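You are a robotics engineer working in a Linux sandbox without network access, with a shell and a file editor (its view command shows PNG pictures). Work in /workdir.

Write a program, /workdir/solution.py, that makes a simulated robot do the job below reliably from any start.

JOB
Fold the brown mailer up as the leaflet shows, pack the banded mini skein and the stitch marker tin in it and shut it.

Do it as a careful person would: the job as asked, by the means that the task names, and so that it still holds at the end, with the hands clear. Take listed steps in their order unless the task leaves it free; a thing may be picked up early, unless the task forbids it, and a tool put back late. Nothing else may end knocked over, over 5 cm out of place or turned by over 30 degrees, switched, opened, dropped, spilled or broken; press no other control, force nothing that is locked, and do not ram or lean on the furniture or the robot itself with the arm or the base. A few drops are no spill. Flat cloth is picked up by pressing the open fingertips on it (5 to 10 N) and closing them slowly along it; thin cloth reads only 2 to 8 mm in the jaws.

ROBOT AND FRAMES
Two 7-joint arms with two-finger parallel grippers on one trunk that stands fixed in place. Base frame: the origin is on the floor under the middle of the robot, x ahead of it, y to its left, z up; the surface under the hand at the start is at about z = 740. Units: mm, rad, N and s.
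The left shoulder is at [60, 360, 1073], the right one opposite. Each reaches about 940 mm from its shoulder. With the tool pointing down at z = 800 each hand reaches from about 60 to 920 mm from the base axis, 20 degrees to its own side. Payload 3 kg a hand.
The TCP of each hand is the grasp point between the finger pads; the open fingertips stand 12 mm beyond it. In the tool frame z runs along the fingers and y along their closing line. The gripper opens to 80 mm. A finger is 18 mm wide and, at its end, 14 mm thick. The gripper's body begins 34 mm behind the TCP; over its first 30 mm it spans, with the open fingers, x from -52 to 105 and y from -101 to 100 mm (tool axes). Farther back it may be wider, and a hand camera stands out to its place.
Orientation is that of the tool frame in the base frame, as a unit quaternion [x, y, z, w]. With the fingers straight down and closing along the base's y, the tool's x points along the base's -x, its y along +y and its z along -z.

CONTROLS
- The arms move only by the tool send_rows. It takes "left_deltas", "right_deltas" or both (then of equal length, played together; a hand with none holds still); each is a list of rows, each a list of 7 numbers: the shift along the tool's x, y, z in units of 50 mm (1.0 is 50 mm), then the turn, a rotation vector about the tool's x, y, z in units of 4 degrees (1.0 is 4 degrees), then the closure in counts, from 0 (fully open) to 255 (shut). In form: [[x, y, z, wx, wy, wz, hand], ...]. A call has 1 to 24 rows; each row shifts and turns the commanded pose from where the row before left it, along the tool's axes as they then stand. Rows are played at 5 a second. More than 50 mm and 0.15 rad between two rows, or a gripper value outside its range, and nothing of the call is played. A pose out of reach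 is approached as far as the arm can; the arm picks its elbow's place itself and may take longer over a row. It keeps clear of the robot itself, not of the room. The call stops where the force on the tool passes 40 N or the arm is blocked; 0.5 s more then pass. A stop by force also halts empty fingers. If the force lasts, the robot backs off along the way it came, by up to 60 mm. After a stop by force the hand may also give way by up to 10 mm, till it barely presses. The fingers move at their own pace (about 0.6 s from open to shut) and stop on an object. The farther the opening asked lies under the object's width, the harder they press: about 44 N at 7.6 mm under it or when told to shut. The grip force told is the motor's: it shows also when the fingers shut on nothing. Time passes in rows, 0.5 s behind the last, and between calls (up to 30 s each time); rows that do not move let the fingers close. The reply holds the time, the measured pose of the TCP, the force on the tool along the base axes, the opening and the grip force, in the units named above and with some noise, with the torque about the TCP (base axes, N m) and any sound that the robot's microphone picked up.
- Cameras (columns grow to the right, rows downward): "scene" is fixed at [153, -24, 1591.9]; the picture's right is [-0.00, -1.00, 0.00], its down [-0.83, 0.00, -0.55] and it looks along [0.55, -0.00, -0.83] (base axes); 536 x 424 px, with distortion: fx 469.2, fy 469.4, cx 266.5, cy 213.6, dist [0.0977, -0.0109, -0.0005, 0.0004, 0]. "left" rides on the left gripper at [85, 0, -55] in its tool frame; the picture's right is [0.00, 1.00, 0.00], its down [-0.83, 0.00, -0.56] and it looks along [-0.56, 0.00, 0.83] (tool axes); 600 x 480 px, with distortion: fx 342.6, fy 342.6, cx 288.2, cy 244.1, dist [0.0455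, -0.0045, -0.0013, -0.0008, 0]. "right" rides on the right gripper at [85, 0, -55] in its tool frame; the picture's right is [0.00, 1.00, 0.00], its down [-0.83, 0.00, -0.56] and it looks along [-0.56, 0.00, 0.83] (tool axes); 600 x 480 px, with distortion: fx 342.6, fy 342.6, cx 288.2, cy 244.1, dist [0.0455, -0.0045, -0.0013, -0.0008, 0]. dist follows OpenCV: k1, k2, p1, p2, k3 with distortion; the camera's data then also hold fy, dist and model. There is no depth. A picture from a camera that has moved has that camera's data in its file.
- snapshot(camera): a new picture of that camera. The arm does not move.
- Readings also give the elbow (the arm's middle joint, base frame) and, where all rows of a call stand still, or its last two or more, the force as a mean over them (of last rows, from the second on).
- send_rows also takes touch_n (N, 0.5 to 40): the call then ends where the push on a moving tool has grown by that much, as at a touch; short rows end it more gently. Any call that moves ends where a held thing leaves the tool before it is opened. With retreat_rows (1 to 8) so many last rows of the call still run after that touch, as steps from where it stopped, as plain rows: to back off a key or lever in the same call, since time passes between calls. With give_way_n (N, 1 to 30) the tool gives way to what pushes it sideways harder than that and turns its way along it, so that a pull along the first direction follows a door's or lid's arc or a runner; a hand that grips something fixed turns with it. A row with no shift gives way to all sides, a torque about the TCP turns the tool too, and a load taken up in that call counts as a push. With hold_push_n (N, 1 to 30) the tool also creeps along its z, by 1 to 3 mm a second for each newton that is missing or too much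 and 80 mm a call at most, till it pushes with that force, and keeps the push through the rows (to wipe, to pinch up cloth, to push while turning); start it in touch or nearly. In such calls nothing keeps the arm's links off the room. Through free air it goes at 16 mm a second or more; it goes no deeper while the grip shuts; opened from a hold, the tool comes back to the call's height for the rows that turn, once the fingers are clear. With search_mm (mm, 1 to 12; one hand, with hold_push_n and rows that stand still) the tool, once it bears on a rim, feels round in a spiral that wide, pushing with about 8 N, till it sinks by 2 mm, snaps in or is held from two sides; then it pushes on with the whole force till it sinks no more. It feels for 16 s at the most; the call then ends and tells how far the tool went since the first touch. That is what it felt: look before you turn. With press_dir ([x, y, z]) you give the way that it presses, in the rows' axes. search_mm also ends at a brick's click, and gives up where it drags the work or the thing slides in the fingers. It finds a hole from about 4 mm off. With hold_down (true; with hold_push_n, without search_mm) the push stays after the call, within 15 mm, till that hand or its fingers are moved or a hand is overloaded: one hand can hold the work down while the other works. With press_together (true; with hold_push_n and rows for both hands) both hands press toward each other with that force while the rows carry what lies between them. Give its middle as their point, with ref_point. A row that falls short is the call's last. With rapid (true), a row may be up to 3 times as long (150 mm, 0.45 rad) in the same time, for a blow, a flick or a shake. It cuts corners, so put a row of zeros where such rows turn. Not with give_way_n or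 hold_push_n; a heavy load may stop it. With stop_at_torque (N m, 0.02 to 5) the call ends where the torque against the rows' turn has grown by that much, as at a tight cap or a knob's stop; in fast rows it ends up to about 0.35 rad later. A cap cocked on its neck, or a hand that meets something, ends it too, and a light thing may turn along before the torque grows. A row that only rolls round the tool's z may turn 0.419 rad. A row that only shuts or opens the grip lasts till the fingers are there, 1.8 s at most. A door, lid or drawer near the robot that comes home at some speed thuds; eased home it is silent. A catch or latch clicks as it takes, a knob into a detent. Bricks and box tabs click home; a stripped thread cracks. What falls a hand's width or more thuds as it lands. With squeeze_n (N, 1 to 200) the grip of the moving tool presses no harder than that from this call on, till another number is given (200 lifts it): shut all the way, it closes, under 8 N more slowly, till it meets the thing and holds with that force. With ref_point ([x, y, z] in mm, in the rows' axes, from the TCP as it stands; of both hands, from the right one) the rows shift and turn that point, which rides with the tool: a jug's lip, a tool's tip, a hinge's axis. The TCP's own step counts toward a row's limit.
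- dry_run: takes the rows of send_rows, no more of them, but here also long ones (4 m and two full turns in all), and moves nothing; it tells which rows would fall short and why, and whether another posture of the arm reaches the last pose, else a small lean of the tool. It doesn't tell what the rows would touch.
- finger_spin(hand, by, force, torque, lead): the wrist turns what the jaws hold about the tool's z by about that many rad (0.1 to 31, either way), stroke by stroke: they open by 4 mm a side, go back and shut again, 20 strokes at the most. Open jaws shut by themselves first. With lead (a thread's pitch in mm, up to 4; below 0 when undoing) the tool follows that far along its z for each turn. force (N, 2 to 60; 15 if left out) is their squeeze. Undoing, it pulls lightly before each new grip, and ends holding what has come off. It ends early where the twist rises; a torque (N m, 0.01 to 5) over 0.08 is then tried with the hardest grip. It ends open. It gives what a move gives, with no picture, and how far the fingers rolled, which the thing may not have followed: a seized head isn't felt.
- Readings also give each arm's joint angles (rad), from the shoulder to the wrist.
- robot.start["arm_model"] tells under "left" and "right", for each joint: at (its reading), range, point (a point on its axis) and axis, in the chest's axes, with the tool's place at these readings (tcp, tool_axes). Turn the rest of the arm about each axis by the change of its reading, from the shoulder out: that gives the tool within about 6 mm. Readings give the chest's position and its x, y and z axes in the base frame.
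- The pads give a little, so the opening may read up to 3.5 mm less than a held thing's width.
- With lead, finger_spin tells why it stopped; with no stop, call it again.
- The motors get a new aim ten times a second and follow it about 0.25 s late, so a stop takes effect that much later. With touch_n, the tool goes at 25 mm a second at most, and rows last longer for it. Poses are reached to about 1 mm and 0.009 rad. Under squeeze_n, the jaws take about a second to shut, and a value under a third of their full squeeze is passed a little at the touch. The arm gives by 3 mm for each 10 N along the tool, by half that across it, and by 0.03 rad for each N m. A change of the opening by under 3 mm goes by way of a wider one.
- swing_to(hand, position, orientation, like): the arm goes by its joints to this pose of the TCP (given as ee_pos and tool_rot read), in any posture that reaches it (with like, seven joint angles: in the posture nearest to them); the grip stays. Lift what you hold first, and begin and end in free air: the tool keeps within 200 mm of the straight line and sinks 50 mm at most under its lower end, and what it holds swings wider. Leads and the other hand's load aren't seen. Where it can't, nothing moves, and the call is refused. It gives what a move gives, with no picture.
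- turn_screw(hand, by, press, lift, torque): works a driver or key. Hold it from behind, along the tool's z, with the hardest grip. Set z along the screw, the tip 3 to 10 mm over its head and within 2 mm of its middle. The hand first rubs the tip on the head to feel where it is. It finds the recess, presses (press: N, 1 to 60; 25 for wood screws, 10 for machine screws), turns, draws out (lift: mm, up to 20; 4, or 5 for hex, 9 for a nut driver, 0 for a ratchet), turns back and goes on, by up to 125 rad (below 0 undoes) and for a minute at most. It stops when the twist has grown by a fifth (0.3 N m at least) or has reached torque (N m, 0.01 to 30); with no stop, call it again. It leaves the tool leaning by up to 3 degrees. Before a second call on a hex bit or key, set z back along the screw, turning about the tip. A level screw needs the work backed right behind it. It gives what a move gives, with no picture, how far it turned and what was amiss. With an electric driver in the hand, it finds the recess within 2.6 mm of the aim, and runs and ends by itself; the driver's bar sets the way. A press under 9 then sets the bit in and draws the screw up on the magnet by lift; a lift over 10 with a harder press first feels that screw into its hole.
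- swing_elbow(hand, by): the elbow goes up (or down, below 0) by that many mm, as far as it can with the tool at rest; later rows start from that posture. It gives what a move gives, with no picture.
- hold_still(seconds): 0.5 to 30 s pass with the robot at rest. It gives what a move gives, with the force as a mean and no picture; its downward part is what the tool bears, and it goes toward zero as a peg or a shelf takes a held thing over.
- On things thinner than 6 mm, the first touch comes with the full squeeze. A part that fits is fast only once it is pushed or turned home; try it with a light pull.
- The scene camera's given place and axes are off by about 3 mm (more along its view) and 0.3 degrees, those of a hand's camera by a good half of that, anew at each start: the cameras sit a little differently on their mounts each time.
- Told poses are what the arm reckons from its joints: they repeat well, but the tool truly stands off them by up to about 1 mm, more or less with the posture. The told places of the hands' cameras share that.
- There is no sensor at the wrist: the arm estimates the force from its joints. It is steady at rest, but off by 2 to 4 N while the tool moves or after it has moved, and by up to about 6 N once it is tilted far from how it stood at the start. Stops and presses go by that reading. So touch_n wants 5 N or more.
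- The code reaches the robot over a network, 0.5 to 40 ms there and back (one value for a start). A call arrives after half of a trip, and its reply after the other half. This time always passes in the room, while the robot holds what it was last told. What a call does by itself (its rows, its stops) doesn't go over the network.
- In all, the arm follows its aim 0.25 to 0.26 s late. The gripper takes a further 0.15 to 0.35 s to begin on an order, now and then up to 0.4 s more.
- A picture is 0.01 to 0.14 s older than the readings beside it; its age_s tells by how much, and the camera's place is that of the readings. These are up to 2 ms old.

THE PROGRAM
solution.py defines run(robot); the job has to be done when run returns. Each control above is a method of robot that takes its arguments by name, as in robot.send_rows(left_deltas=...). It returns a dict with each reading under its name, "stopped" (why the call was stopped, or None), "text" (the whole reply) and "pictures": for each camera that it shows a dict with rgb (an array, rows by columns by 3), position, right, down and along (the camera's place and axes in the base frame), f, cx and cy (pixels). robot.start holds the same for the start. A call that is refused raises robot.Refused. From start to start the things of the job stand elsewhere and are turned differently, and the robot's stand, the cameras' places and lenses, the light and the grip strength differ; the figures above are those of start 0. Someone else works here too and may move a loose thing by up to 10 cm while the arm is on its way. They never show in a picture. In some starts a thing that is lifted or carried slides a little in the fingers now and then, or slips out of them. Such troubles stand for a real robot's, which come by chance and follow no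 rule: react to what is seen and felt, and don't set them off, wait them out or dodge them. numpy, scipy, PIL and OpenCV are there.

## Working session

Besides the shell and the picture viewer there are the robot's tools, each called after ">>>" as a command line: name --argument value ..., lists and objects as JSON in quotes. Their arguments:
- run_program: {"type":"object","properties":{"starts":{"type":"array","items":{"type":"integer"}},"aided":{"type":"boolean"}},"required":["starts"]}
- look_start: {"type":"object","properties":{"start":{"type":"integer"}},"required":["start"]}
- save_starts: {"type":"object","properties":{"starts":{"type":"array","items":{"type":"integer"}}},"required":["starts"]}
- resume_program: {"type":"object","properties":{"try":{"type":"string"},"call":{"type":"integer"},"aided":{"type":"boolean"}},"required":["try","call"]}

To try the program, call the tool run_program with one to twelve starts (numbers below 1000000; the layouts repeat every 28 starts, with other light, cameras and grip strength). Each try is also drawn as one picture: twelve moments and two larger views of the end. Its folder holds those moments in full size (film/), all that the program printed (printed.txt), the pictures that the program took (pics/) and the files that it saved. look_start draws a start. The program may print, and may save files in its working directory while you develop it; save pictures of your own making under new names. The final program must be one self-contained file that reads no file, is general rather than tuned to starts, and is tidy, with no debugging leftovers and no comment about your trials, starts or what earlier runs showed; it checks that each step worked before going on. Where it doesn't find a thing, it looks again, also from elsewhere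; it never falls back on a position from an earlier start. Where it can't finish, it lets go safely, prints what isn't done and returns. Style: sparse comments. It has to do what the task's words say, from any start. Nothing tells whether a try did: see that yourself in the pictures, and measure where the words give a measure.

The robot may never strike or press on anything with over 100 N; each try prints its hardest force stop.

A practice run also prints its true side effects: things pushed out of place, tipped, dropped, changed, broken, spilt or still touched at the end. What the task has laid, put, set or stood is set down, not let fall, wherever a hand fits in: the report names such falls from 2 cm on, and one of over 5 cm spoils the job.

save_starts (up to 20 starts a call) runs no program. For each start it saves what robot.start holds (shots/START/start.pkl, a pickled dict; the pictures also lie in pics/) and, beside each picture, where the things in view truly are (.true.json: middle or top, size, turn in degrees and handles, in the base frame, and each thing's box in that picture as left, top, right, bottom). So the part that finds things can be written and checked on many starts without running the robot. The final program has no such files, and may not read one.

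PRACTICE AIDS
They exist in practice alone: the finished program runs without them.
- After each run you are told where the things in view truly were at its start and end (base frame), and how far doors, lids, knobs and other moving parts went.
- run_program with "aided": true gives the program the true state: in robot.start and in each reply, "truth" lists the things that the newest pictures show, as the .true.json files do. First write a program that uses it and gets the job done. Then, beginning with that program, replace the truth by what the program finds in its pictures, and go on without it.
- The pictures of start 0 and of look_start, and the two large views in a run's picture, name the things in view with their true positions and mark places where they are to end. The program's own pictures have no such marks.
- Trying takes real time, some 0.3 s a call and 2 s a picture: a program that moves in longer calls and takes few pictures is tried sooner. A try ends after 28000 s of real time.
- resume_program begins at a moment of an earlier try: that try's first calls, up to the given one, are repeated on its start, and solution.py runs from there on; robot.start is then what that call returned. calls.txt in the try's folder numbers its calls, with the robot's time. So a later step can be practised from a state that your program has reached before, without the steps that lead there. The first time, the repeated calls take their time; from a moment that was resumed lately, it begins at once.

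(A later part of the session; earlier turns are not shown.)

>>> run_program --starts '[469281,294927,541692,617911,505744,176550,952889,874369]'

```text
start 469281: the program ran to its end; ended at 779 s after 379 calls; force stops 0; side effects: none; picture: runs/105_start469281/film.png
truly, at the start (base frame, mm): brown mailer middle [622.0, 98.0, 741.0], turned -135.0 degrees; banded mini skein middle [867.0, 324.0, 752.0], turned 120.0 degrees; brown mailer inside top [625.0, 95.0, 743.0], turned -135.0 degrees; stitch marker tin middle [538.0, -152.0, 749.0], turned 73.0 degrees; brown mailer right lid wing middle [667.0, -100.0, 741.0], turned to 0.0 degrees (shut 90.0, open 0.0); brown mailer right back ear middle [601.0, -43.0, 741.0], turned to 0.0 degrees (shut 90.0, open 0.0); brown mailer lid middle [744.0, -26.0, 741.0], turned to -0.0 degrees (shut 90.0, open 0.0); brown mailer right wall top middle [505.0, -17.0, 741.0], turned to 0.0 degrees (shut 90.0, open 0.0); brown mailer right outer wall middle [532.0, 9.0, 741.0], turned to -0.0 degrees (shut 90.0, open 0.0); brown mailer right inner wall middle [479.0, -42.0, 741.0], turned to 0.0 degrees (shut 90.0, open 0.0); brown mailer back wall middle [684.0, 36.0, 741.0], turned to -0.0 degrees (shut 90.0, open 0.0); brown mailer tuck flap middle [801.0, -84.0, 741.0], turned to -0.0 degrees (shut 90.0, open 0.0); mailer leaflet middle [937.0, -197.0, 873.0], turned -134.0 degrees; brown mailer right front ear middle [481.0, 80.0, 741.0], turned to -0.0 degrees (shut 90.0, open 0.0); brown mailer left lid wing middle [820.0, 49.0, 741.0], turned to 0.0 degrees (shut 90.0, open 0.0); brown mailer left back ear middle [764.0, 117.0, 741.0], turned to 0.0 degrees (shut 90.0, open 0.0)
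truly, at the end (base frame, mm): brown mailer right wall top middle [476.0, -140.0, 808.0], turned to 91.0 degrees (shut 90.0, open 0.0); brown mailer left wall top middle [505.0, 38.0, 809.0], turned to 89.5 degrees (shut 90.0, open 0.0); brown mailer right lid wing middle [480.0, -131.0, 782.0], turned to 92.6 degrees (shut 90.0, open 0.0); brown mailer right outer wall middle [476.0, -143.0, 775.0], turned to 89.6 degrees (shut 90.0, open 0.0); brown mailer left lid wing middle [506.0, 29.0, 782.0], turned to 92.3 degrees (shut 90.0, open 0.0); brown mailer left outer wall middle [506.0, 41.0, 775.0], turned to 89.6 degrees (shut 90.0, open 0.0); brown mailer right inner wall middle [477.0, -136.0, 775.0], turned to 88.4 degrees (shut 90.0, open 0.0); brown mailer left inner wall middle [505.0, 34.0, 776.0], turned to 89.9 degrees (shut 90.0, open 0.0); brown mailer lid middle [492.0, -51.0, 807.0], turned to 91.4 degrees (shut 90.0, open 0.0); brown mailer tuck flap middle [440.0, -43.0, 775.0], turned to 88.2 degrees (shut 90.0, open 0.0); brown mailer front wall middle [437.0, -42.0, 775.0], turned to 89.9 degrees (shut 90.0, open 0.0); brown mailer back wall middle [544.0, -60.0, 775.0], turned to 90.3 degrees (shut 90.0, open 0.0)
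truly, parts that move: brown mailer right lid wing turns from 90 (shut) to 0 (open) degrees: 0 at the start, -0.8 to 157.4 on the way, 92.6 at the end; brown mailer right back ear turns from 90 (shut) to 0 (open) degrees: 0 at the start, 0 to 137.7 on the way, 89.5 at the end; brown mailer lid turns from 90 (shut) to 0 (open) degrees: -0 at the start, -15.5 to 91.4 on the way, 91.4 at the end; brown mailer right wall top turns from 90 (shut) to 0 (open) degrees: 0 at the start, -3.9 to 95.1 on the way, 91 at the end; brown mailer right outer wall turns from 90 (shut) to 0 (open) degrees: -0 at the start, -0.1 to 90.9 on the way, 89.6 at the end; brown mailer right inner wall turns from 90 (shut) to 0 (open) degrees: 0 at the start, 0 to 102.9 on the way, 88.4 at the end; brown mailer back wall turns from 90 (shut) to 0 (open) degrees: -0 at the start, -0 to 134 on the way, 90.3 at the end; brown mailer tuck flap turns from 90 (shut) to 0 (open) degrees: -0 at the start, -10.4 to 114.8 on the way, 88.2 at the end
Hitch: the tin was moved
The mailer is folded, packed and shut.

start 294927: the program ran to its end; ended at 750 s after 366 calls; force stops 0; side effects: banded mini skein was let fall 3 cm into its place; picture: runs/105_start294927/film.png
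truly, at the start (base frame, mm): brown mailer middle [547.0, -39.0, 741.0], turned -96.0 degrees; banded mini skein middle [528.0, 254.0, 752.0], turned 178.0 degrees; brown mailer inside top [551.0, -39.0, 743.0], turned -96.0 degrees; stitch marker tin middle [652.0, -283.0, 749.0], turned 158.0 degrees; brown mailer left inner wall middle [567.0, 160.0, 741.0], turned to 0.0 degrees (shut 90.0, open 0.0); brown mailer left wall top middle [564.0, 124.0, 741.0], turned to 0.0 degrees (shut 90.0, open 0.0); brown mailer left front ear middle [473.0, 83.0, 741.0], turned to -0.0 degrees (shut 90.0, open 0.0); brown mailer left outer wall middle [560.0, 88.0, 741.0], turned to -0.0 degrees (shut 90.0, open 0.0); brown mailer right inner wall middle [526.0, -238.0, 741.0], turned to 0.0 degrees (shut 90.0, open 0.0); brown mailer left back ear middle [644.0, 66.0, 741.0], turned to 0.0 degrees (shut 90.0, open 0.0); brown mailer right wall top middle [530.0, -202.0, 741.0], turned to 0.0 degrees (shut 90.0, open 0.0); brown mailer front wall middle [460.0, -30.0, 741.0], turned to 0.0 degrees (shut 90.0, open 0.0); brown mailer right outer wall middle [534.0, -165.0, 741.0], turned to -0.0 degrees (shut 90.0, open 0.0); brown mailer right front ear middle [449.0, -143.0, 741.0], turned to -0.0 degrees (shut 90.0, open 0.0); brown mailer back wall middle [634.0, -48.0, 741.0], turned to -0.0 degrees (shut 90.0, open 0.0); brown mailer right back ear middle [621.0, -161.0, 741.0], turned to 0.0 degrees (shut 90.0, open 0.0)
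truly, at the end (base frame, mm): brown mailer right wall top middle [479.0, -243.0, 809.0], turned to 89.3 degrees (shut 90.0, open 0.0); brown mailer left wall top middle [509.0, -65.0, 809.0], turned to 89.8 degrees (shut 90.0, open 0.0); brown mailer right front ear middle [448.0, -237.0, 774.0], turned to 89.5 degrees (shut 90.0, open 0.0); brown mailer left front ear middle [478.0, -60.0, 774.0], turned to 89.5 degrees (shut 90.0, open 0.0); brown mailer right lid wing middle [484.0, -234.0, 782.0], turned to 92.5 degrees (shut 90.0, open 0.0); brown mailer right outer wall middle [478.0, -246.0, 775.0], turned to 89.6 degrees (shut 90.0, open 0.0); brown mailer right inner wall middle [480.0, -239.0, 776.0], turned to 90.1 degrees (shut 90.0, open 0.0); brown mailer left lid wing middle [511.0, -75.0, 782.0], turned to 92.6 degrees (shut 90.0, open 0.0); brown mailer left outer wall middle [509.0, -61.0, 775.0], turned to 89.6 degrees (shut 90.0, open 0.0); brown mailer left inner wall middle [508.0, -68.0, 776.0], turned to 89.6 degrees (shut 90.0, open 0.0); brown mailer lid middle [497.0, -154.0, 807.0], turned to 93.2 degrees (shut 90.0, open 0.0); brown mailer tuck flap middle [445.0, -145.0, 775.0], turned to 86.2 degrees (shut 90.0, open 0.0); brown mailer front wall middle [440.0, -145.0, 775.0], turned to 88.4 degrees (shut 90.0, open 0.0); brown mailer back wall middle [548.0, -163.0, 775.0], turned to 88.7 degrees (shut 90.0, open 0.0)
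truly, parts that move: brown mailer left inner wall turns from 90 (shut) to 0 (open) degrees: 0 at the start, 0 to 109.4 on the way, 89.6 at the end; brown mailer left wall top turns from 90 (shut) to 0 (open) degrees: 0 at the start, -4.1 to 97 on the way, 89.8 at the end; brown mailer left front ear turns from 90 (shut) to 0 (open) degrees: -0 at the start, -35.7 to 156.5 on the way, 89.5 at the end; brown mailer left outer wall turns from 90 (shut) to 0 (open) degrees: -0 at the start, -0 to 90.4 on the way, 89.6 at the end; brown mailer right inner wall turns from 90 (shut) to 0 (open) degrees: 0 at the start, 0 to 132.2 on the way, 90.1 at the end; brown mailer left back ear turns from 90 (shut) to 0 (open) degrees: 0 at the start, -0.4 to 140.9 on the way, 89.5 at the end; brown mailer right wall top turns from 90 (shut) to 0 (open) degrees: 0 at the start, -3.9 to 91.2 on the way, 89.3 at the end; brown mailer front wall turns from 90 (shut) to 0 (open) degrees: 0 at the start, 0 to 150.2 on the way, 88.4 at the end
The mailer is folded, packed and shut.

start 541692: the program ran to its end; ended at 884 s after 441 calls; force stops 0; side effects: none; picture: runs/105_start541692/film.png
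truly, at the start (base frame, mm): brown mailer middle [440.0, 86.0, 741.0], turned -94.0 degrees; banded mini skein middle [376.0, 385.0, 752.0], turned -9.0 degrees; brown mailer inside top [444.0, 86.0, 743.0], turned -94.0 degrees; stitch marker tin middle [503.0, -252.0, 749.0], turned 150.0 degrees; brown mailer right lid wing middle [606.0, -32.0, 741.0], turned to 0.0 degrees (shut 90.0, open 0.0); brown mailer right back ear middle [518.0, -33.0, 741.0], turned to 0.0 degrees (shut 90.0, open 0.0); brown mailer left inner wall middle [454.0, 286.0, 741.0], turned to 0.0 degrees (shut 90.0, open 0.0); mailer leaflet middle [842.0, 40.0, 873.0], turned -90.0 degrees; brown mailer left wall top middle [451.0, 250.0, 741.0], turned to 0.0 degrees (shut 90.0, open 0.0); brown mailer tuck flap middle [695.0, 69.0, 741.0], turned to -0.0 degrees (shut 90.0, open 0.0); brown mailer lid middle [613.0, 74.0, 741.0], turned to -0.0 degrees (shut 90.0, open 0.0); brown mailer left outer wall middle [449.0, 213.0, 741.0], turned to -0.0 degrees (shut 90.0, open 0.0); pink toddler t-shirt middle [430.0, 572.0, 762.0], its own corners (two of the hem, then the upper outer ends) [[486.0, 618.0, 756.0], [483.0, 586.0, 741.0], [427.0, 601.0, 741.0], [484.0, 469.0, 741.0]], the middle of its top edge [396.0, 556.0, 744.0], 23% lying open; brown mailer right inner wall middle [426.0, -113.0, 741.0], turned to 0.0 degrees (shut 90.0, open 0.0); brown mailer right wall top middle [429.0, -77.0, 741.0], turned to 0.0 degrees (shut 90.0, open 0.0); brown mailer right outer wall middle [431.0, -41.0, 741.0], turned to -0.0 degrees (shut 90.0, open 0.0)
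truly, at the end (base frame, mm): brown mailer middle [494.0, 113.0, 741.0], turned -78.0 degrees; brown mailer left wall top middle [475.0, 202.0, 809.0], turned to 89.3 degrees (shut 90.0, open 0.0); brown mailer right wall top middle [512.0, 25.0, 809.0], turned to 88.6 degrees (shut 90.0, open 0.0); brown mailer left lid wing middle [481.0, 193.0, 782.0], turned to 93.6 degrees (shut 90.0, open 0.0); brown mailer left outer wall middle [475.0, 205.0, 775.0], turned to 89.6 degrees (shut 90.0, open 0.0); brown mailer left inner wall middle [476.0, 198.0, 776.0], turned to 90.1 degrees (shut 90.0, open 0.0); brown mailer right lid wing middle [514.0, 34.0, 782.0], turned to 90.0 degrees (shut 90.0, open 0.0); brown mailer right outer wall middle [513.0, 22.0, 775.0], turned to 89.6 degrees (shut 90.0, open 0.0); brown mailer right inner wall middle [511.0, 29.0, 776.0], turned to 90.8 degrees (shut 90.0, open 0.0); brown mailer lid middle [497.0, 114.0, 807.0], turned to 93.3 degrees (shut 90.0, open 0.0); brown mailer tuck flap middle [445.0, 103.0, 775.0], turned to 86.2 degrees (shut 90.0, open 0.0); brown mailer front wall middle [441.0, 102.0, 775.0], turned to 89.9 degrees (shut 90.0, open 0.0); brown mailer back wall middle [547.0, 125.0, 775.0], turned to 88.7 degrees (shut 90.0, open 0.0); pink toddler t-shirt middle [430.0, 572.0, 762.0], its own corners (two of the hem, then the upper outer ends) [[486.0, 618.0, 756.0], [483.0, 586.0, 741.0], [427.0, 601.0, 741.0], [484.0, 469.0, 741.0]], the middle of its top edge [396.0, 556.0, 744.0], 23% lying open; mailer leaflet middle [842.0, 40.0, 873.0], turned -90.0 degrees; folded toddler t-shirt middle [655.0, 562.0, 770.0], turned -89.0 degrees
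truly, parts that move: brown mailer right lid wing turns from 90 (shut) to 0 (open) degrees: 0 at the start, 0 to 158.5 on the way, 90 at the end; brown mailer right back ear turns from 90 (shut) to 0 (open) degrees: 0 at the start, 0 to 140.3 on the way, 89.5 at the end; brown mailer left inner wall turns from 90 (shut) to 0 (open) degrees: 0 at the start, 0 to 128.1 on the way, 90.1 at the end; brown mailer left wall top turns from 90 (shut) to 0 (open) degrees: 0 at the start, -4.1 to 90.9 on the way, 89.3 at the end; brown mailer tuck flap turns from 90 (shut) to 0 (open) degrees: -0 at the start, -10.6 to 114.5 on the way, 86.2 at the end; brown mailer lid turns from 90 (shut) to 0 (open) degrees: -0 at the start, -16.2 to 93.3 on the way, 93.3 at the end; brown mailer left outer wall turns from 90 (shut) to 0 (open) degrees: -0 at the start, -0.1 to 90.5 on the way, 89.6 at the end; brown mailer right inner wall turns from 90 (shut) to 0 (open) degrees: 0 at the start, 0 to 127.5 on the way, 90.8 at the end
Hitch: the fingers met something beside the skein
The mailer is folded, packed and shut.

start 617911: the program ran to its end; ended at 836 s after 396 calls; force stops 0; side effects: none; picture: runs/105_start617911/film.png
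truly, at the start (base frame, mm): brown mailer middle [659.0, -144.0, 741.0], turned 122.0 degrees; banded mini skein middle [882.0, 65.0, 752.0], turned -137.0 degrees; brown mailer inside top [656.0, -146.0, 743.0], turned 122.0 degrees; stitch marker tin middle [368.0, -337.0, 749.0], turned 52.0 degrees; brown mailer left lid wing middle [570.0, -327.0, 741.0], turned to 0.0 degrees (shut 90.0, open 0.0); brown mailer tuck flap middle [443.0, -281.0, 741.0], turned to -0.0 degrees (shut 90.0, open 0.0); brown mailer lid middle [513.0, -237.0, 741.0], turned to -0.0 degrees (shut 90.0, open 0.0); brown mailer left back ear middle [647.0, -287.0, 741.0], turned to 0.0 degrees (shut 90.0, open 0.0); brown mailer back wall middle [585.0, -191.0, 741.0], turned to -0.0 degrees (shut 90.0, open 0.0); brown mailer right inner wall middle [552.0, 25.0, 741.0], turned to 0.0 degrees (shut 90.0, open 0.0); brown mailer right front ear middle [671.0, -2.0, 741.0], turned to -0.0 degrees (shut 90.0, open 0.0); brown mailer right wall top middle [571.0, -6.0, 741.0], turned to 0.0 degrees (shut 90.0, open 0.0); brown mailer right lid wing middle [455.0, -147.0, 741.0], turned to 0.0 degrees (shut 90.0, open 0.0); brown mailer right outer wall middle [591.0, -37.0, 741.0], turned to -0.0 degrees (shut 90.0, open 0.0); brown mailer left outer wall middle [727.0, -251.0, 741.0], turned to -0.0 degrees (shut 90.0, open 0.0); brown mailer left wall top middle [747.0, -283.0, 741.0], turned to 0.0 degrees (shut 90.0, open 0.0)
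truly, at the end (base frame, mm): brown mailer right wall top middle [474.0, -242.0, 809.0], turned to 90.2 degrees (shut 90.0, open 0.0); brown mailer left wall top middle [507.0, -65.0, 809.0], turned to 90.3 degrees (shut 90.0, open 0.0); brown mailer right outer wall middle [473.0, -246.0, 775.0], turned to 89.6 degrees (shut 90.0, open 0.0); brown mailer right lid wing middle [479.0, -234.0, 781.0], turned to 93.1 degrees (shut 90.0, open 0.0); brown mailer left front ear middle [477.0, -59.0, 774.0], turned to 89.5 degrees (shut 90.0, open 0.0); brown mailer right inner wall middle [475.0, -239.0, 776.0], turned to 89.2 degrees (shut 90.0, open 0.0); brown mailer left outer wall middle [508.0, -62.0, 775.0], turned to 89.6 degrees (shut 90.0, open 0.0); brown mailer left lid wing middle [509.0, -75.0, 781.0], turned to 92.2 degrees (shut 90.0, open 0.0); brown mailer left inner wall middle [506.0, -69.0, 776.0], turned to 89.1 degrees (shut 90.0, open 0.0); brown mailer lid middle [493.0, -154.0, 806.0], turned to 93.3 degrees (shut 90.0, open 0.0); brown mailer front wall middle [437.0, -144.0, 775.0], turned to 89.3 degrees (shut 90.0, open 0.0); brown mailer tuck flap middle [441.0, -144.0, 774.0], turned to 86.1 degrees (shut 90.0, open 0.0); brown mailer back wall middle [544.0, -164.0, 775.0], turned to 89.2 degrees (shut 90.0, open 0.0)
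truly, parts that move: brown mailer left lid wing turns from 90 (shut) to 0 (open) degrees: 0 at the start, 0 to 157.5 on the way, 92.2 at the end; brown mailer tuck flap turns from 90 (shut) to 0 (open) degrees: -0 at the start, -10.9 to 115.1 on the way, 86.1 at the end; brown mailer lid turns from 90 (shut) to 0 (open) degrees: -0 at the start, -18.6 to 93.3 on the way, 93.3 at the end; brown mailer left back ear turns from 90 (shut) to 0 (open) degrees: 0 at the start, -3.3 to 141.4 on the way, 89.5 at the end; brown mailer back wall turns from 90 (shut) to 0 (open) degrees: -0 at the start, -0 to 137 on the way, 89.2 at the end; brown mailer right inner wall turns from 90 (shut) to 0 (open) degrees: 0 at the start, 0 to 110 on the way, 89.2 at the end; brown mailer right front ear turns from 90 (shut) to 0 (open) degrees: -0 at the start, -27.9 to 158.2 on the way, 89.5 at the end; brown mailer right wall top turns from 90 (shut) to 0 (open) degrees: 0 at the start, -3.9 to 95.1 on the way, 90.2 at the end
The mailer is folded, packed and shut.

start 505744: the program ran to its end; ended at 782 s after 377 calls; force stops 0; side effects: none; picture: runs/105_start505744/film.png
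truly, at the start (base frame, mm): brown mailer middle [430.0, 338.0, 741.0], turned -91.0 degrees; banded mini skein middle [571.0, 609.0, 752.0], turned 75.0 degrees; brown mailer inside top [434.0, 338.0, 743.0], turned -91.0 degrees; stitch marker tin middle [538.0, 140.0, 749.0], turned -126.0 degrees; pink toddler t-shirt middle [430.0, 822.0, 762.0], its own corners (two of the hem, then the upper outer ends) [[486.0, 868.0, 756.0], [483.0, 836.0, 741.0], [427.0, 851.0, 741.0], [484.0, 719.0, 741.0]], the middle of its top edge [396.0, 806.0, 744.0], 23% lying open; brown mailer right lid wing middle [601.0, 229.0, 741.0], turned to 0.0 degrees (shut 90.0, open 0.0); brown mailer right back ear middle [514.0, 223.0, 741.0], turned to 0.0 degrees (shut 90.0, open 0.0); brown mailer right inner wall middle [426.0, 138.0, 741.0], turned to 0.0 degrees (shut 90.0, open 0.0); brown mailer right wall top middle [427.0, 175.0, 741.0], turned to 0.0 degrees (shut 90.0, open 0.0); mailer leaflet middle [849.0, 300.0, 873.0], turned -94.0 degrees; brown mailer right outer wall middle [427.0, 211.0, 741.0], turned to -0.0 degrees (shut 90.0, open 0.0); brown mailer left inner wall middle [433.0, 538.0, 741.0], turned to 0.0 degrees (shut 90.0, open 0.0); brown mailer tuck flap middle [685.0, 334.0, 741.0], turned to -0.0 degrees (shut 90.0, open 0.0); brown mailer left front ear middle [345.0, 454.0, 741.0], turned to -0.0 degrees (shut 90.0, open 0.0); brown mailer lid middle [603.0, 336.0, 741.0], turned to -0.0 degrees (shut 90.0, open 0.0)
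truly, at the end (base frame, mm): brown mailer left wall top middle [485.0, 262.0, 809.0], turned to 88.7 degrees (shut 90.0, open 0.0); brown mailer right wall top middle [536.0, 89.0, 809.0], turned to 88.2 degrees (shut 90.0, open 0.0); brown mailer left lid wing middle [490.0, 253.0, 782.0], turned to 92.7 degrees (shut 90.0, open 0.0); brown mailer left outer wall middle [484.0, 265.0, 775.0], turned to 89.6 degrees (shut 90.0, open 0.0); brown mailer left inner wall middle [486.0, 258.0, 776.0], turned to 90.7 degrees (shut 90.0, open 0.0); brown mailer right lid wing middle [536.0, 98.0, 782.0], turned to 92.0 degrees (shut 90.0, open 0.0); brown mailer right outer wall middle [537.0, 85.0, 775.0], turned to 89.6 degrees (shut 90.0, open 0.0); brown mailer right inner wall middle [535.0, 92.0, 776.0], turned to 91.1 degrees (shut 90.0, open 0.0); brown mailer lid middle [512.0, 176.0, 807.0], turned to 91.7 degrees (shut 90.0, open 0.0); brown mailer tuck flap middle [462.0, 161.0, 775.0], turned to 87.9 degrees (shut 90.0, open 0.0); brown mailer front wall middle [459.0, 160.0, 775.0], turned to 90.0 degrees (shut 90.0, open 0.0); brown mailer back wall middle [562.0, 190.0, 775.0], turned to 90.2 degrees (shut 90.0, open 0.0)
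truly, parts that move: brown mailer right lid wing turns from 90 (shut) to 0 (open) degrees: 0 at the start, 0 to 160.8 on the way, 92 at the end; brown mailer right back ear turns from 90 (shut) to 0 (open) degrees: 0 at the start, -0.6 to 140.9 on the way, 89.5 at the end; brown mailer right inner wall turns from 90 (shut) to 0 (open) degrees: 0 at the start, 0 to 129.9 on the way, 91.1 at the end; brown mailer right wall top turns from 90 (shut) to 0 (open) degrees: 0 at the start, -4.1 to 89.5 on the way, 88.2 at the end; brown mailer right outer wall turns from 90 (shut) to 0 (open) degrees: -0 at the start, -0 to 90.5 on the way, 89.6 at the end; brown mailer left inner wall turns from 90 (shut) to 0 (open) degrees: 0 at the start, 0 to 132 on the way, 90.7 at the end; brown mailer tuck flap turns from 90 (shut) to 0 (open) degrees: -0 at the start, -10.3 to 115.8 on the way, 87.9 at the end; brown mailer left front ear turns from 90 (shut) to 0 (open) degrees: -0 at the start, -34.1 to 158 on the way, 89.5 at the end
The mailer is folded, packed and shut.

start 176550: the program ran to its end; ended at 822 s after 405 calls; force stops 0; side effects: banded mini skein was let fall 3 cm into its place; picture: runs/105_start176550/film.png
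truly, at the start (base frame, mm): brown mailer middle [411.0, 291.0, 741.0], turned -53.0 degrees; banded mini skein middle [412.0, 589.0, 752.0], turned -20.0 degrees; brown mailer inside top [414.0, 294.0, 743.0], turned -53.0 degrees; stitch marker tin middle [389.0, 12.0, 749.0], turned 51.0 degrees; brown mailer right inner wall middle [531.0, 132.0, 741.0], turned to 0.0 degrees (shut 90.0, open 0.0); brown mailer right wall top middle [509.0, 160.0, 741.0], turned to 0.0 degrees (shut 90.0, open 0.0); brown mailer right front ear middle [411.0, 149.0, 741.0], turned to -0.0 degrees (shut 90.0, open 0.0); brown mailer right outer wall middle [487.0, 190.0, 741.0], turned to -0.0 degrees (shut 90.0, open 0.0); brown mailer left back ear middle [411.0, 434.0, 741.0], turned to 0.0 degrees (shut 90.0, open 0.0); brown mailer left wall top middle [312.0, 422.0, 741.0], turned to 0.0 degrees (shut 90.0, open 0.0); brown mailer left inner wall middle [290.0, 451.0, 741.0], turned to 0.0 degrees (shut 90.0, open 0.0); brown mailer left outer wall middle [334.0, 393.0, 741.0], turned to -0.0 degrees (shut 90.0, open 0.0); brown mailer left lid wing middle [485.0, 481.0, 741.0], turned to 0.0 degrees (shut 90.0, open 0.0); brown mailer left front ear middle [273.0, 330.0, 741.0], turned to -0.0 degrees (shut 90.0, open 0.0); brown mailer back wall middle [481.0, 344.0, 741.0], turned to -0.0 degrees (shut 90.0, open 0.0); brown mailer right back ear middle [548.0, 252.0, 741.0], turned to 0.0 degrees (shut 90.0, open 0.0)
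truly, at the end (base frame, mm): brown mailer left wall top middle [457.0, 222.0, 809.0], turned to 89.2 degrees (shut 90.0, open 0.0); brown mailer right wall top middle [489.0, 45.0, 809.0], turned to 90.3 degrees (shut 90.0, open 0.0); brown mailer left lid wing middle [462.0, 214.0, 782.0], turned to 91.2 degrees (shut 90.0, open 0.0); brown mailer left outer wall middle [456.0, 225.0, 775.0], turned to 89.6 degrees (shut 90.0, open 0.0); brown mailer left front ear middle [427.0, 217.0, 774.0], turned to 89.5 degrees (shut 90.0, open 0.0); brown mailer left inner wall middle [457.0, 218.0, 776.0], turned to 90.2 degrees (shut 90.0, open 0.0); brown mailer right front ear middle [460.0, 39.0, 774.0], turned to 89.5 degrees (shut 90.0, open 0.0); brown mailer right outer wall middle [490.0, 41.0, 775.0], turned to 89.6 degrees (shut 90.0, open 0.0); brown mailer right lid wing middle [492.0, 55.0, 782.0], turned to 93.0 degrees (shut 90.0, open 0.0); brown mailer right inner wall middle [489.0, 48.0, 776.0], turned to 89.1 degrees (shut 90.0, open 0.0); brown mailer lid middle [476.0, 134.0, 807.0], turned to 93.4 degrees (shut 90.0, open 0.0); brown mailer tuck flap middle [424.0, 124.0, 775.0], turned to 86.0 degrees (shut 90.0, open 0.0); brown mailer front wall middle [420.0, 124.0, 775.0], turned to 89.4 degrees (shut 90.0, open 0.0); brown mailer back wall middle [527.0, 143.0, 775.0], turned to 88.6 degrees (shut 90.0, open 0.0); mailer leaflet middle [806.0, 224.0, 873.0], turned -95.0 degrees
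truly, parts that move: brown mailer right inner wall turns from 90 (shut) to 0 (open) degrees: 0 at the start, 0 to 99.2 on the way, 89.1 at the end; brown mailer right wall top turns from 90 (shut) to 0 (open) degrees: 0 at the start, -4 to 94.6 on the way, 90.3 at the end; brown mailer right front ear turns from 90 (shut) to 0 (open) degrees: -0 at the start, -42.1 to 159.3 on the way, 89.5 at the end; brown mailer right outer wall turns from 90 (shut) to 0 (open) degrees: -0 at the start, -0 to 90.6 on the way, 89.6 at the end; brown mailer left back ear turns from 90 (shut) to 0 (open) degrees: 0 at the start, 0 to 140.6 on the way, 89.5 at the end; brown mailer left wall top turns from 90 (shut) to 0 (open) degrees: 0 at the start, -4 to 90.7 on the way, 89.2 at the end; brown mailer left inner wall turns from 90 (shut) to 0 (open) degrees: 0 at the start, 0 to 129.3 on the way, 90.2 at the end; brown mailer left outer wall turns from 90 (shut) to 0 (open) degrees: -0 at the start, -0 to 90.5 on the way, 89.6 at the end
Hitch: stopped in row 8 (left hand): the held thing left the tool; the commanded pose is now the measured one
The mailer is folded, packed and shut.

start 952889: the program ran to its end; ended at 774 s after 377 calls; force stops 0; side effects: none; picture: runs/105_start952889/film.png
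truly, at the start (base frame, mm): brown mailer middle [448.0, 319.0, 741.0], turned -60.0 degrees; banded mini skein middle [392.0, 658.0, 752.0], turned 38.0 degrees; brown mailer inside top [452.0, 321.0, 743.0], turned -60.0 degrees; stitch marker tin middle [613.0, 5.0, 749.0], turned 104.0 degrees; brown mailer right inner wall middle [549.0, 146.0, 741.0], turned to 0.0 degrees (shut 90.0, open 0.0); brown mailer right wall top middle [531.0, 178.0, 741.0], turned to 0.0 degrees (shut 90.0, open 0.0); brown mailer right outer wall middle [512.0, 209.0, 741.0], turned to -0.0 degrees (shut 90.0, open 0.0); brown mailer right front ear middle [431.0, 177.0, 741.0], turned to -0.0 degrees (shut 90.0, open 0.0); brown mailer left back ear middle [465.0, 461.0, 741.0], turned to 0.0 degrees (shut 90.0, open 0.0); brown mailer right back ear middle [580.0, 264.0, 741.0], turned to 0.0 degrees (shut 90.0, open 0.0); brown mailer left inner wall middle [348.0, 492.0, 741.0], turned to 0.0 degrees (shut 90.0, open 0.0); brown mailer left wall top middle [366.0, 461.0, 741.0], turned to 0.0 degrees (shut 90.0, open 0.0); brown mailer left outer wall middle [384.0, 429.0, 741.0], turned to -0.0 degrees (shut 90.0, open 0.0); brown mailer left lid wing middle [544.0, 499.0, 741.0], turned to 0.0 degrees (shut 90.0, open 0.0); brown mailer front wall middle [373.0, 275.0, 741.0], turned to 0.0 degrees (shut 90.0, open 0.0); brown mailer left front ear middle [317.0, 374.0, 741.0], turned to -0.0 degrees (shut 90.0, open 0.0)
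truly, at the end (base frame, mm): brown mailer left wall top middle [476.0, 261.0, 809.0], turned to 88.9 degrees (shut 90.0, open 0.0); brown mailer right wall top middle [510.0, 84.0, 809.0], turned to 88.1 degrees (shut 90.0, open 0.0); brown mailer left lid wing middle [480.0, 254.0, 782.0], turned to 89.1 degrees (shut 90.0, open 0.0); brown mailer left outer wall middle [475.0, 264.0, 775.0], turned to 89.6 degrees (shut 90.0, open 0.0); brown mailer left inner wall middle [477.0, 257.0, 776.0], turned to 90.5 degrees (shut 90.0, open 0.0); brown mailer right lid wing middle [510.0, 93.0, 782.0], turned to 92.0 degrees (shut 90.0, open 0.0); brown mailer right outer wall middle [510.0, 81.0, 775.0], turned to 89.6 degrees (shut 90.0, open 0.0); brown mailer right inner wall middle [509.0, 88.0, 776.0], turned to 91.2 degrees (shut 90.0, open 0.0); brown mailer lid middle [494.0, 173.0, 807.0], turned to 91.6 degrees (shut 90.0, open 0.0); brown mailer tuck flap middle [443.0, 163.0, 775.0], turned to 88.0 degrees (shut 90.0, open 0.0); brown mailer front wall middle [440.0, 163.0, 775.0], turned to 89.9 degrees (shut 90.0, open 0.0); brown mailer back wall middle [546.0, 183.0, 775.0], turned to 90.1 degrees (shut 90.0, open 0.0)
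truly, parts that move: brown mailer right inner wall turns from 90 (shut) to 0 (open) degrees: 0 at the start, 0 to 126.9 on the way, 91.2 at the end; brown mailer right wall top turns from 90 (shut) to 0 (open) degrees: 0 at the start, -4.1 to 89.4 on the way, 88.1 at the end; brown mailer right outer wall turns from 90 (shut) to 0 (open) degrees: -0 at the start, -0 to 90.5 on the way, 89.6 at the end; brown mailer right front ear turns from 90 (shut) to 0 (open) degrees: -0 at the start, -41.4 to 158.6 on the way, 89.5 at the end; brown mailer left back ear turns from 90 (shut) to 0 (open) degrees: 0 at the start, 0 to 138.3 on the way, 89.5 at the end; brown mailer right back ear turns from 90 (shut) to 0 (open) degrees: 0 at the start, 0 to 141.5 on the way, 89.5 at the end; brown mailer left inner wall turns from 90 (shut) to 0 (open) degrees: 0 at the start, 0 to 128.4 on the way, 90.5 at the end; brown mailer left wall top turns from 90 (shut) to 0 (open) degrees: 0 at the start, -4 to 90.5 on the way, 88.9 at the end
The mailer is folded, packed and shut.

start 874369: the program ran to its end; ended at 931 s after 457 calls; force stops 0; side effects: none; picture: runs/105_start874369/film.png
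truly, at the start (base frame, mm): brown mailer middle [685.0, 53.0, 741.0], turned 100.0 degrees; banded mini skein middle [837.0, 222.0, 752.0], turned 70.0 degrees; brown mailer inside top [681.0, 52.0, 743.0], turned 100.0 degrees; stitch marker tin middle [406.0, -172.0, 749.0], turned 131.0 degrees; brown mailer left inner wall middle [721.0, -144.0, 741.0], turned to 0.0 degrees (shut 90.0, open 0.0); mailer leaflet middle [875.0, -252.0, 873.0], turned -137.0 degrees; brown mailer left wall top middle [714.0, -109.0, 741.0], turned to 0.0 degrees (shut 90.0, open 0.0); brown mailer left back ear middle [621.0, -75.0, 741.0], turned to 0.0 degrees (shut 90.0, open 0.0); brown mailer left outer wall middle [708.0, -72.0, 741.0], turned to -0.0 degrees (shut 90.0, open 0.0); brown mailer left lid wing middle [534.0, -84.0, 741.0], turned to 0.0 degrees (shut 90.0, open 0.0); brown mailer right inner wall middle [649.0, 249.0, 741.0], turned to 0.0 degrees (shut 90.0, open 0.0); brown mailer left front ear middle [790.0, -44.0, 741.0], turned to -0.0 degrees (shut 90.0, open 0.0); brown mailer right wall top middle [655.0, 214.0, 741.0], turned to 0.0 degrees (shut 90.0, open 0.0); brown mailer back wall middle [599.0, 37.0, 741.0], turned to -0.0 degrees (shut 90.0, open 0.0); brown mailer right outer wall middle [662.0, 178.0, 741.0], turned to -0.0 degrees (shut 90.0, open 0.0); brown mailer lid middle [514.0, 21.0, 741.0], turned to -0.0 degrees (shut 90.0, open 0.0)
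truly, at the end (base frame, mm): brown mailer middle [494.0, -153.0, 741.0], turned -102.0 degrees; brown mailer right wall top middle [476.0, -241.0, 809.0], turned to 89.7 degrees (shut 90.0, open 0.0); brown mailer left wall top middle [513.0, -64.0, 809.0], turned to 88.4 degrees (shut 90.0, open 0.0); brown mailer right front ear middle [447.0, -235.0, 774.0], turned to 89.5 degrees (shut 90.0, open 0.0); brown mailer right lid wing middle [481.0, -233.0, 782.0], turned to 92.2 degrees (shut 90.0, open 0.0); brown mailer right outer wall middle [476.0, -244.0, 775.0], turned to 89.6 degrees (shut 90.0, open 0.0); brown mailer right inner wall middle [477.0, -237.0, 776.0], turned to 89.7 degrees (shut 90.0, open 0.0); brown mailer left lid wing middle [513.0, -74.0, 782.0], turned to 92.8 degrees (shut 90.0, open 0.0); brown mailer left outer wall middle [513.0, -61.0, 775.0], turned to 89.6 degrees (shut 90.0, open 0.0); brown mailer left inner wall middle [512.0, -68.0, 776.0], turned to 91.0 degrees (shut 90.0, open 0.0); brown mailer lid middle [496.0, -153.0, 807.0], turned to 91.8 degrees (shut 90.0, open 0.0); brown mailer tuck flap middle [445.0, -143.0, 775.0], turned to 87.7 degrees (shut 90.0, open 0.0); brown mailer front wall middle [442.0, -142.0, 775.0], turned to 89.8 degrees (shut 90.0, open 0.0); brown mailer back wall middle [547.0, -164.0, 775.0], turned to 90.0 degrees (shut 90.0, open 0.0)
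truly, parts that move: brown mailer left inner wall turns from 90 (shut) to 0 (open) degrees: 0 at the start, 0 to 127.5 on the way, 91 at the end; brown mailer left wall top turns from 90 (shut) to 0 (open) degrees: 0 at the start, -4.2 to 89.7 on the way, 88.4 at the end; brown mailer left back ear turns from 90 (shut) to 0 (open) degrees: 0 at the start, -0.6 to 143.7 on the way, 89.5 at the end; brown mailer left outer wall turns from 90 (shut) to 0 (open) degrees: -0 at the start, -0 to 90.5 on the way, 89.6 at the end; brown mailer left lid wing turns from 90 (shut) to 0 (open) degrees: 0 at the start, 0 to 158.3 on the way, 92.8 at the end; brown mailer right inner wall turns from 90 (shut) to 0 (open) degrees: 0 at the start, 0 to 114.5 on the way, 89.7 at the end; brown mailer left front ear turns from 90 (shut) to 0 (open) degrees: -0 at the start, -40.4 to 157.9 on the way, 89.5 at the end; brown mailer right wall top turns from 90 (shut) to 0 (open) degrees: 0 at the start, -3.9 to 97.3 on the way, 89.7 at the end
Hitch: the tin is not in the fingers
Hitch: stopped in row 10 (right hand): the held thing left the tool; the commanded pose is now the measured one
The mailer is folded, packed and shut.
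```

```bash
cd /workdir; cat dev/base.py dev/view.py
```

```text
"""Folds the brown mailer, packs the skein and the tin in it and shuts it.

Lengths are in mm and angles in degrees. The mailer's own frame has its origin under the middle of its base,
with x toward its right side and y toward its lid.
"""
import itertools
import re
from contextlib import suppress
from functools import partial

import numpy as np
import cv2
from scipy.optimize import least_squares
from scipy.spatial.transform import Rotation as Rot

A = np.array
UP = A([0., 0., 1.])
HANDS = ('left', 'right')
SIDE = {'left': -1, 'right': 1}
OTHER = {'left': 'right', 'right': 'left'}
SHOULDER = {'left': A([60, 360, 1073.]), 'right': A([60, -360, 1073.])}
TIP, TABLE = 12., 740.
EASY_POSTURE = [.12, .3, .09, 2., 0., .9, -.8]


class Trouble(Exception):
    pass


def unit(v):
    v = A(v, float)
    return v / np.linalg.norm(v)


def rot(axis, deg):
    return Rot.from_euler(axis, deg, degrees=True).as_matrix()


def sin(deg):
    return np.sin(np.radians(deg))


def cos(deg):
    return np.cos(np.radians(deg))


def wrap(deg):
    return (deg + 180) % 360 - 180


def over(value, limit):
    return np.maximum(A(value) - limit, 0)


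def ramp(value, low, high):
    return np.clip((value - low) / (high - low), 0, 1)


def corners(*spans):
    return A(list(itertools.product(*spans)), float)


def grid(centre, half, step, z):
    """Points of a level square; rows run along x and columns along y."""
    d = np.arange(-half, half + step / 2, step)
    return np.stack(np.broadcast_arrays(centre[0] + d[:, None], centre[1] + d, float(z)), -1)


# Moving the arms

def down(heading, lean=0):
    """Fingers down, camera toward the heading; the wrist leans toward the camera's side."""
    return rot('z', heading) @ rot('y', lean) @ np.diag([1., -1., -1.])


class Place:
    """A frame on the table; with side = -1 its x axis is mirrored."""

    def __init__(self, origin, yaw, side=1):
        self.o, self.yaw, self.side = A(origin, float), yaw, side
        self.R = rot('z', yaw) @ np.diag([side, 1., 1.])

    def of(self, hand):
        return Place(self.o, self.yaw, SIDE[hand])

    def at(self, p, R, gap=None, ref=(0, 0, TIP)):
        """The hand pose that puts the tool point ref at p."""
        tcp = self.o + self.R @ (A(p, float) - R @ A(ref, float))
        return tcp, self.R @ R @ np.diag([1., self.side, 1.]), gap

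    def world(self, p):
        return self.o + A(p, float) @ self.R.T

    def local(self, P):
        return (A(P, float) - self.o) @ self.R


def heading_of(R):
    return np.degrees(np.arctan2(R[0, 1], -R[1, 1]))


def twist(h, pose):
    """How far the wrist is rolled from the middle of its range, which ends at about 160 degrees."""
    x, y, _ = pose[0] - SHOULDER[h]
    return wrap(heading_of(pose[1]) - np.degrees(np.arctan2(y, x)) + 134 * SIDE[h])


def wrist(h, pose):
    """Where the forearm ends, behind the hand and beside its axis."""
    p, R = pose[:2]
    return p + R @ (88 * unit((SHOULDER[h] - p) @ R * [1, 1, 0]) - 207 * UP)


def stretch(h, pose):
    """The distance from the shoulder to the wrist, which can be from about 220 to 718."""
    return np.linalg.norm(wrist(h, pose) - SHOULDER[h])


def drawn_in(h, pose):
    """The pose shifted toward the shoulder until it is within easy reach."""
    return pose[0] - unit(wrist(h, pose) - SHOULDER[h]) * over(stretch(h, pose), 690), *pose[1:]


def lowered(h, pose, floor):
    """The pose brought down as far as the arm's length asks, though not under the floor."""
    p, (x, y, z) = pose[0], wrist(h, pose) - SHOULDER[h]
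    return p - UP * min(over(z, np.sqrt(over(705 ** 2, x * x + y * y))), over(p[2], floor)), *pose[1:]


class Mirrored:
    """The robot as seen in a mirror along its middle, for work on its left side."""
    FLIPS = {'deltas': [1, -1, 1, -1, 1, -1, 1], 'tool_rot': [-1, 1, -1, 1], 'orientation': [-1, 1, -1, 1],
             **dict.fromkeys(('ee_pos', 'elbow', 'position', 'press_dir', 'wrist_force', 'mean force'), [1, -1, 1])}

    def __init__(self, robot, readings):
        self.robot, self.Refused, self.start = robot, robot.Refused, self.flip(readings)

    def __getattr__(self, name):
        return lambda **args: self.flip(getattr(self.robot, name)(**self.flip(args)))

    def flip(self, values):
        out = {}
        for key, value in values.items():
            hand, _, rest = key.partition('_')
            kind, key = (rest, OTHER[hand] + '_' + rest) if hand in HANDS else (key, key)
            if kind == 'deltas':
                value = [[v * f for v, f in zip(row, self.FLIPS[kind])] for row in value]
            elif kind in self.FLIPS:
                value = (A(value) * self.FLIPS[kind]).tolist()
            elif kind in ('hand', 'camera'):
                value = OTHER[value]
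            elif kind == 'pictures':
                vectors = 'position', 'right', 'down', 'along'
                value = {OTHER.get(name, name): {**shot, **{k: A(shot[k]) * [1, -1, 1] for k in vectors}}
                         for name, shot in value.items()}
            out[key] = value
        return out


class Arms:
    def __init__(self, robot):
        self.robot = robot
        self.last = robot.start
        self.gap = {h: float(robot.start[h + '_width']) for h in HANDS}
        self.aim = {h: self.pose(h) for h in HANDS}
        self.clicks = 0

    def pose(self, h):
        return A(self.last[h + '_ee_pos'], float), Rot.from_quat(self.last[h + '_tool_rot']).as_matrix()

    def point(self, h, ref=(0, 0, TIP)):
        p, R = self.pose(h)
        return p + R @ A(ref, float)

    def force(self, h):
        return A(self.last.get(h + '_mean force', self.last[h + '_wrist_force']), float)

    def width(self, h):
        return self.last[h + '_width']

    def note(self, reply):
        self.last = reply
        self.clicks += str(reply.get('heard')).count('click')

    def wait(self, seconds):
        self.note(self.robot.hold_still(seconds=seconds))

    def move(self, h, *poses, **opts):
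        return self.play({h: poses}, **opts)

    def shift(self, h, by, gap=None, **opts):
        p, R = self.aim[h]
        return self.move(h, (p + by, R, gap), **opts)

    def sync(self, h):
        self.aim[h] = (self.pose(h)[0], self.aim[h][1])

    def true_up(self, *hands):
        """In free air the measured pose tells the commanded one, which shifts where the arm falls a little short."""
        if any(np.linalg.norm(self.pose(h)[0] - self.aim[h][0]) > 1.5 for h in hands):
            self.wait(.5)
            for h in hands:
                self.sync(h)

    def leave(self, h, *poses, **opts):
        self.move(h, *poses, **opts)
        self.true_up(h)

    def feel_table(self, h):
        """Lowers the fingertips from just above the table and tells at what height they meet it."""
        self.shift(h, UP * (TABLE - 4.5 - self.point(h)[2]), step=.4, touch_n=6)
        reached = self.point(h)[2] - TABLE
        height = reached if reached > -2 else .2
        self.move(h, (self.pose(h)[0] + UP * (height + 1.5 - reached), self.aim[h][1], None), step=2)
        self.sync(h)
        return height

    def settle(self, h):
        """Brings the arm into its easy posture, with the hand where it is."""
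        p, R = self.aim[h]
        with suppress(self.robot.Refused):
            self.note(self.robot.swing_to(hand=h, position=p.tolist(), orientation=Rot.from_matrix(R).as_quat().tolist(),
                                          like=EASY_POSTURE))

    def travel(self, goals, height=0, **opts):
        """Goes up, across at no less than that height of the fingertips, and down, turning each wrist within its range."""
        paths = {}
        for h, (p, R, gap) in goals.items():
            p0, R0 = self.aim[h]
            a, b = (A([*q[:2], max(q[2], TABLE + TIP + height)]) for q in (p0, p))
            turn, about = heading_of(R) - heading_of(R0), twist(h, (p, R)) - twist(h, (p0, R0))
            turn = about + wrap(turn - about)
            lean = Rot.from_matrix((rot('z', turn) @ R0).T @ R).as_rotvec()
            across = [(a + (b - a) * t, rot('z', turn * t) @ R0 @ Rot.from_rotvec(lean * t).as_matrix(),
                       gap if t else None) for t in np.linspace(0, 1, 4)]
            paths[h] = [lowered(h, pose, min(p0[2], p[2])) for pose in across] + [(p, R, gap)]
        self.play(paths, **opts)
        self.true_up(*goals)

    def stand(self, goals, height=0):
        """Travels to poses in free air and settles there, and also on the way if the arms get no farther."""
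        for _ in range(2):
            try:
                return self.travel(goals, height)
            except Trouble:
                pass
            finally:
                for h in goals:
                    self.settle(h)

    def snapshot(self, h):
        return self.robot.snapshot(camera=h)['pictures'][h], self.last

    def jaws(self, h, gap, **opts):
        self.move(h, *[(*self.aim[h], gap)] * 2, **opts)
        return self.width(h)

    def play(self, paths, step=40., turn=8.4, carry=False, **opts):
        """Moves the hands through their lists of (position, rotation, gap); tells whether a touch ended it."""
        rows = self.subdivide(paths, step, turn)
        while rows:
            part, rows, before = rows[:24], rows[24:], dict(self.aim)
            deltas = {h + '_deltas': [self.row(h, *r[h]) for r in part] for h in paths}
            self.note(self.robot.send_rows(**deltas, **opts))
            why = self.last['stopped'] or ''
            short = [v for k, v in self.last.items() if 'out of reach' in k]
            if 'as much as was asked' in why and not short:
                for h in paths:
                    self.aim[h] = self.nearest(h, [before[h]] + [r[h][:2] for r in part])
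                return True
            if not (why or short):
                continue
            for h in HANDS if why else paths:
                self.aim[h] = self.pose(h)
            if 'touch_n' in opts and 'force on the tool' in why:
                return True
            if short or carry or 'left the tool' not in why:
                raise Trouble(why or 'out of reach: %s' % short[0])
            done = re.search(r'row (\d+)', why)
            rest = (part[int(done[1]):] if done else []) + rows or part[-1:]
            rows = self.subdivide({h: [r[h] for r in rest] for h in paths}, step, turn)
        return False

    def subdivide(self, paths, step, turn):
        now = {h: (*self.aim[h], self.gap[h]) for h in paths}
        rows = []
        for goals in zip(*paths.values()):
            legs = {h: (p - now[h][0], Rot.from_matrix(now[h][1].T @ R).as_rotvec(), now[h][2] if g is None else g)
                    for h, (p, R, g) in zip(paths, goals)}
            size = max(max(np.linalg.norm(d) / step, np.degrees(np.linalg.norm(w)) / turn) for d, w, _ in legs.values())
            n = max(1, int(np.ceil(size - 1e-6)))
            rows += [{h: (now[h][0] + d * k / n, now[h][1] @ Rot.from_rotvec(w * k / n).as_matrix(), g)
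                      for h, (d, w, g) in legs.items()} for k in range(1, n + 1)]
            now = rows[-1]
        return rows

    def row(self, h, p, R, gap):
        p0, R0 = self.aim[h]
        self.aim[h], self.gap[h] = (p, R), gap
        turn = np.degrees(Rot.from_matrix(R0.T @ R).as_rotvec())
        return [*map(float, R0.T @ (p - p0) / 50), *map(float, turn / 4), int(np.clip(round(255 - gap * 255 / 80), 0, 255))]

    def nearest(self, h, line):
        here, spots = self.pose(h)[0], []
        for (a, _), (b, R) in zip(line, line[1:]):
            t = np.clip((here - a) @ (b - a) / max((b - a) @ (b - a), 1e-9), 0, 1)
            spots.append((a + t * (b - a), R))
        return min(spots, key=lambda s: np.linalg.norm(s[0] - here))


# Pictures

class Camera:
    """What is known of a hand camera: its colour cast, how tan the card looks in it, and how it sits on its mount."""

    def __init__(self):
        self.white, self.card, self.mount = np.ones(3), .14, np.zeros(6)


class View:
    """One picture, freed of lens distortion and colour cast."""

    def __init__(self, shot, readings, camera, zoom=1):
        self.shot, self.camera = shot, camera
        lens = A([[shot['f'], 0, shot['cx']], [0, shot.get('fy', shot['f']), shot['cy']], [0, 0, 1]])
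        self.K, raw = np.diag([zoom, zoom, 1.]) @ lens, cv2.GaussianBlur(np.float32(shot['rgb']), (0, 0), .6 / zoom)
        self.align()
        size = [int(n * zoom) for n in raw.shape[1::-1]]
        maps = cv2.initUndistortRectifyMap(lens, A(shot.get('dist', [0] * 5), float), None, self.K, size, cv2.CV_32FC1)
        rgb = cv2.remap(raw, *maps, cv2.INTER_LINEAR, borderMode=cv2.BORDER_REPLICATE)
        self.rgb = np.minimum(rgb * np.float32(max(camera.white) / camera.white), 255)
        clear = cv2.remap(np.ones(raw.shape[:2], np.uint8), *maps, cv2.INTER_NEAREST)
        for part in robot_parts(readings):
            part = part[(part - self.eye) @ self.P[2] > 8]
            if len(part) > 2:
                cv2.fillConvexPoly(clear, cv2.convexHull(self.pixel(part).astype(np.int32)), 0)
        self.clear = cv2.erode(clear, np.ones((5, 5), np.uint8), borderValue=0).astype(np.float32)
        self.tan = tan(self.rgb) * np.float32(.14 / camera.card)
        self.card = (np.clip((self.tan - .095) / .03, -1, 1) * self.clear)[::2, ::2]

    def align(self):
        axes = A([self.shot[k] for k in ('right', 'down', 'along')], float)
        self.eye = self.shot['position'] + self.camera.mount[:3] @ axes
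        self.P = self.K @ cv2.Rodrigues(self.camera.mount[3:])[0] @ axes

    def pixel(self, points):
        q = (points - self.eye) @ self.P.T
        return q[..., :2] / np.maximum(q[..., 2:], 5)

    def sample(self, image, points):
        return sample(image, self.pixel(points))


def sample(image, uv):
    uv = np.clip(uv, -9, 9999).astype(np.float32)
    return cv2.remap(image, uv[..., 0], uv[..., 1], cv2.INTER_LINEAR)


def robot_parts(readings):
    """Corner points of convex lumps that cover the fingers, hands and forearms."""
    for h in HANDS:
        p, R = A(readings[h + '_ee_pos']), Rot.from_quat(readings[h + '_tool_rot']).as_matrix()
        w = readings[h + '_width'] / 2
        finger = np.vstack([corners((-10, 10), (w - 1, w + 16), (14,)), corners((-12, 12), (w - 1, w + 28), (-36,))])
        for part in (finger, finger * [1, -1, 1], corners((-22, 22), (-104, 104), (-33, -120)),
                     corners((-54, 0), (-18, 18), (-42, -85)), corners((-50, 50), (-50, 50), (-110, -270))):
            yield p + part @ R.T
        yield np.vstack([end + corners(*[(-55, 55)] * 3) for end in (A(readings[h + '_elbow']), p - 210 * R[:, 2])])


def tan(rgb):
    """Near 0.2 on the card, near 0 on the table."""
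    r, g, b = np.moveaxis(rgb, -1, 0)
    return np.minimum(g - b, 2.5 * (r - g)) / (g + b + 8)


def purple(rgb):
    r, g, b = np.moveaxis(rgb, -1, 0)
    return (np.minimum(r, b) - g) / (np.minimum(r, b) + g + 8)


def teal(rgb):
    r, g, b = np.moveaxis(rgb, -1, 0)
    return (np.minimum(g, b) - r) / (np.minimum(g, b) + r + 8)


def colour_cast(pictures):
    """The commonest tint of the bright, nearly grey pixels."""
    rgb = np.concatenate([cv2.blur(np.asarray(p, np.float32), (5, 5))[::4, ::4].reshape(-1, 3) for p in pictures]) + 1
    rgb = rgb[(rgb.min(1) > .7 * rgb.max(1)) & (rgb.min(1) > 60)]
    rgb = rgb[rgb.max(1) <= max(250, np.percentile(rgb.max(1), 30))]
    tint = rgb[rgb.min(1) >= np.median(rgb.min(1))]
    return np.median(tint / tint[:, 1:2], 0)


def mosaic(views, points):
    """The colour at each point, from the nearest camera that sees it, and whether any does."""
    near = A([(v.sample(v.clear, points) > .99) / np.linalg.norm(points - v.eye, axis=-1) for v in views])
    rgb = A([v.sample(v.rgb, points) for v in views])
    return np.take_along_axis(rgb, near.argmax(0)[None, ..., None], 0)[0], near.max(0) > 0
```

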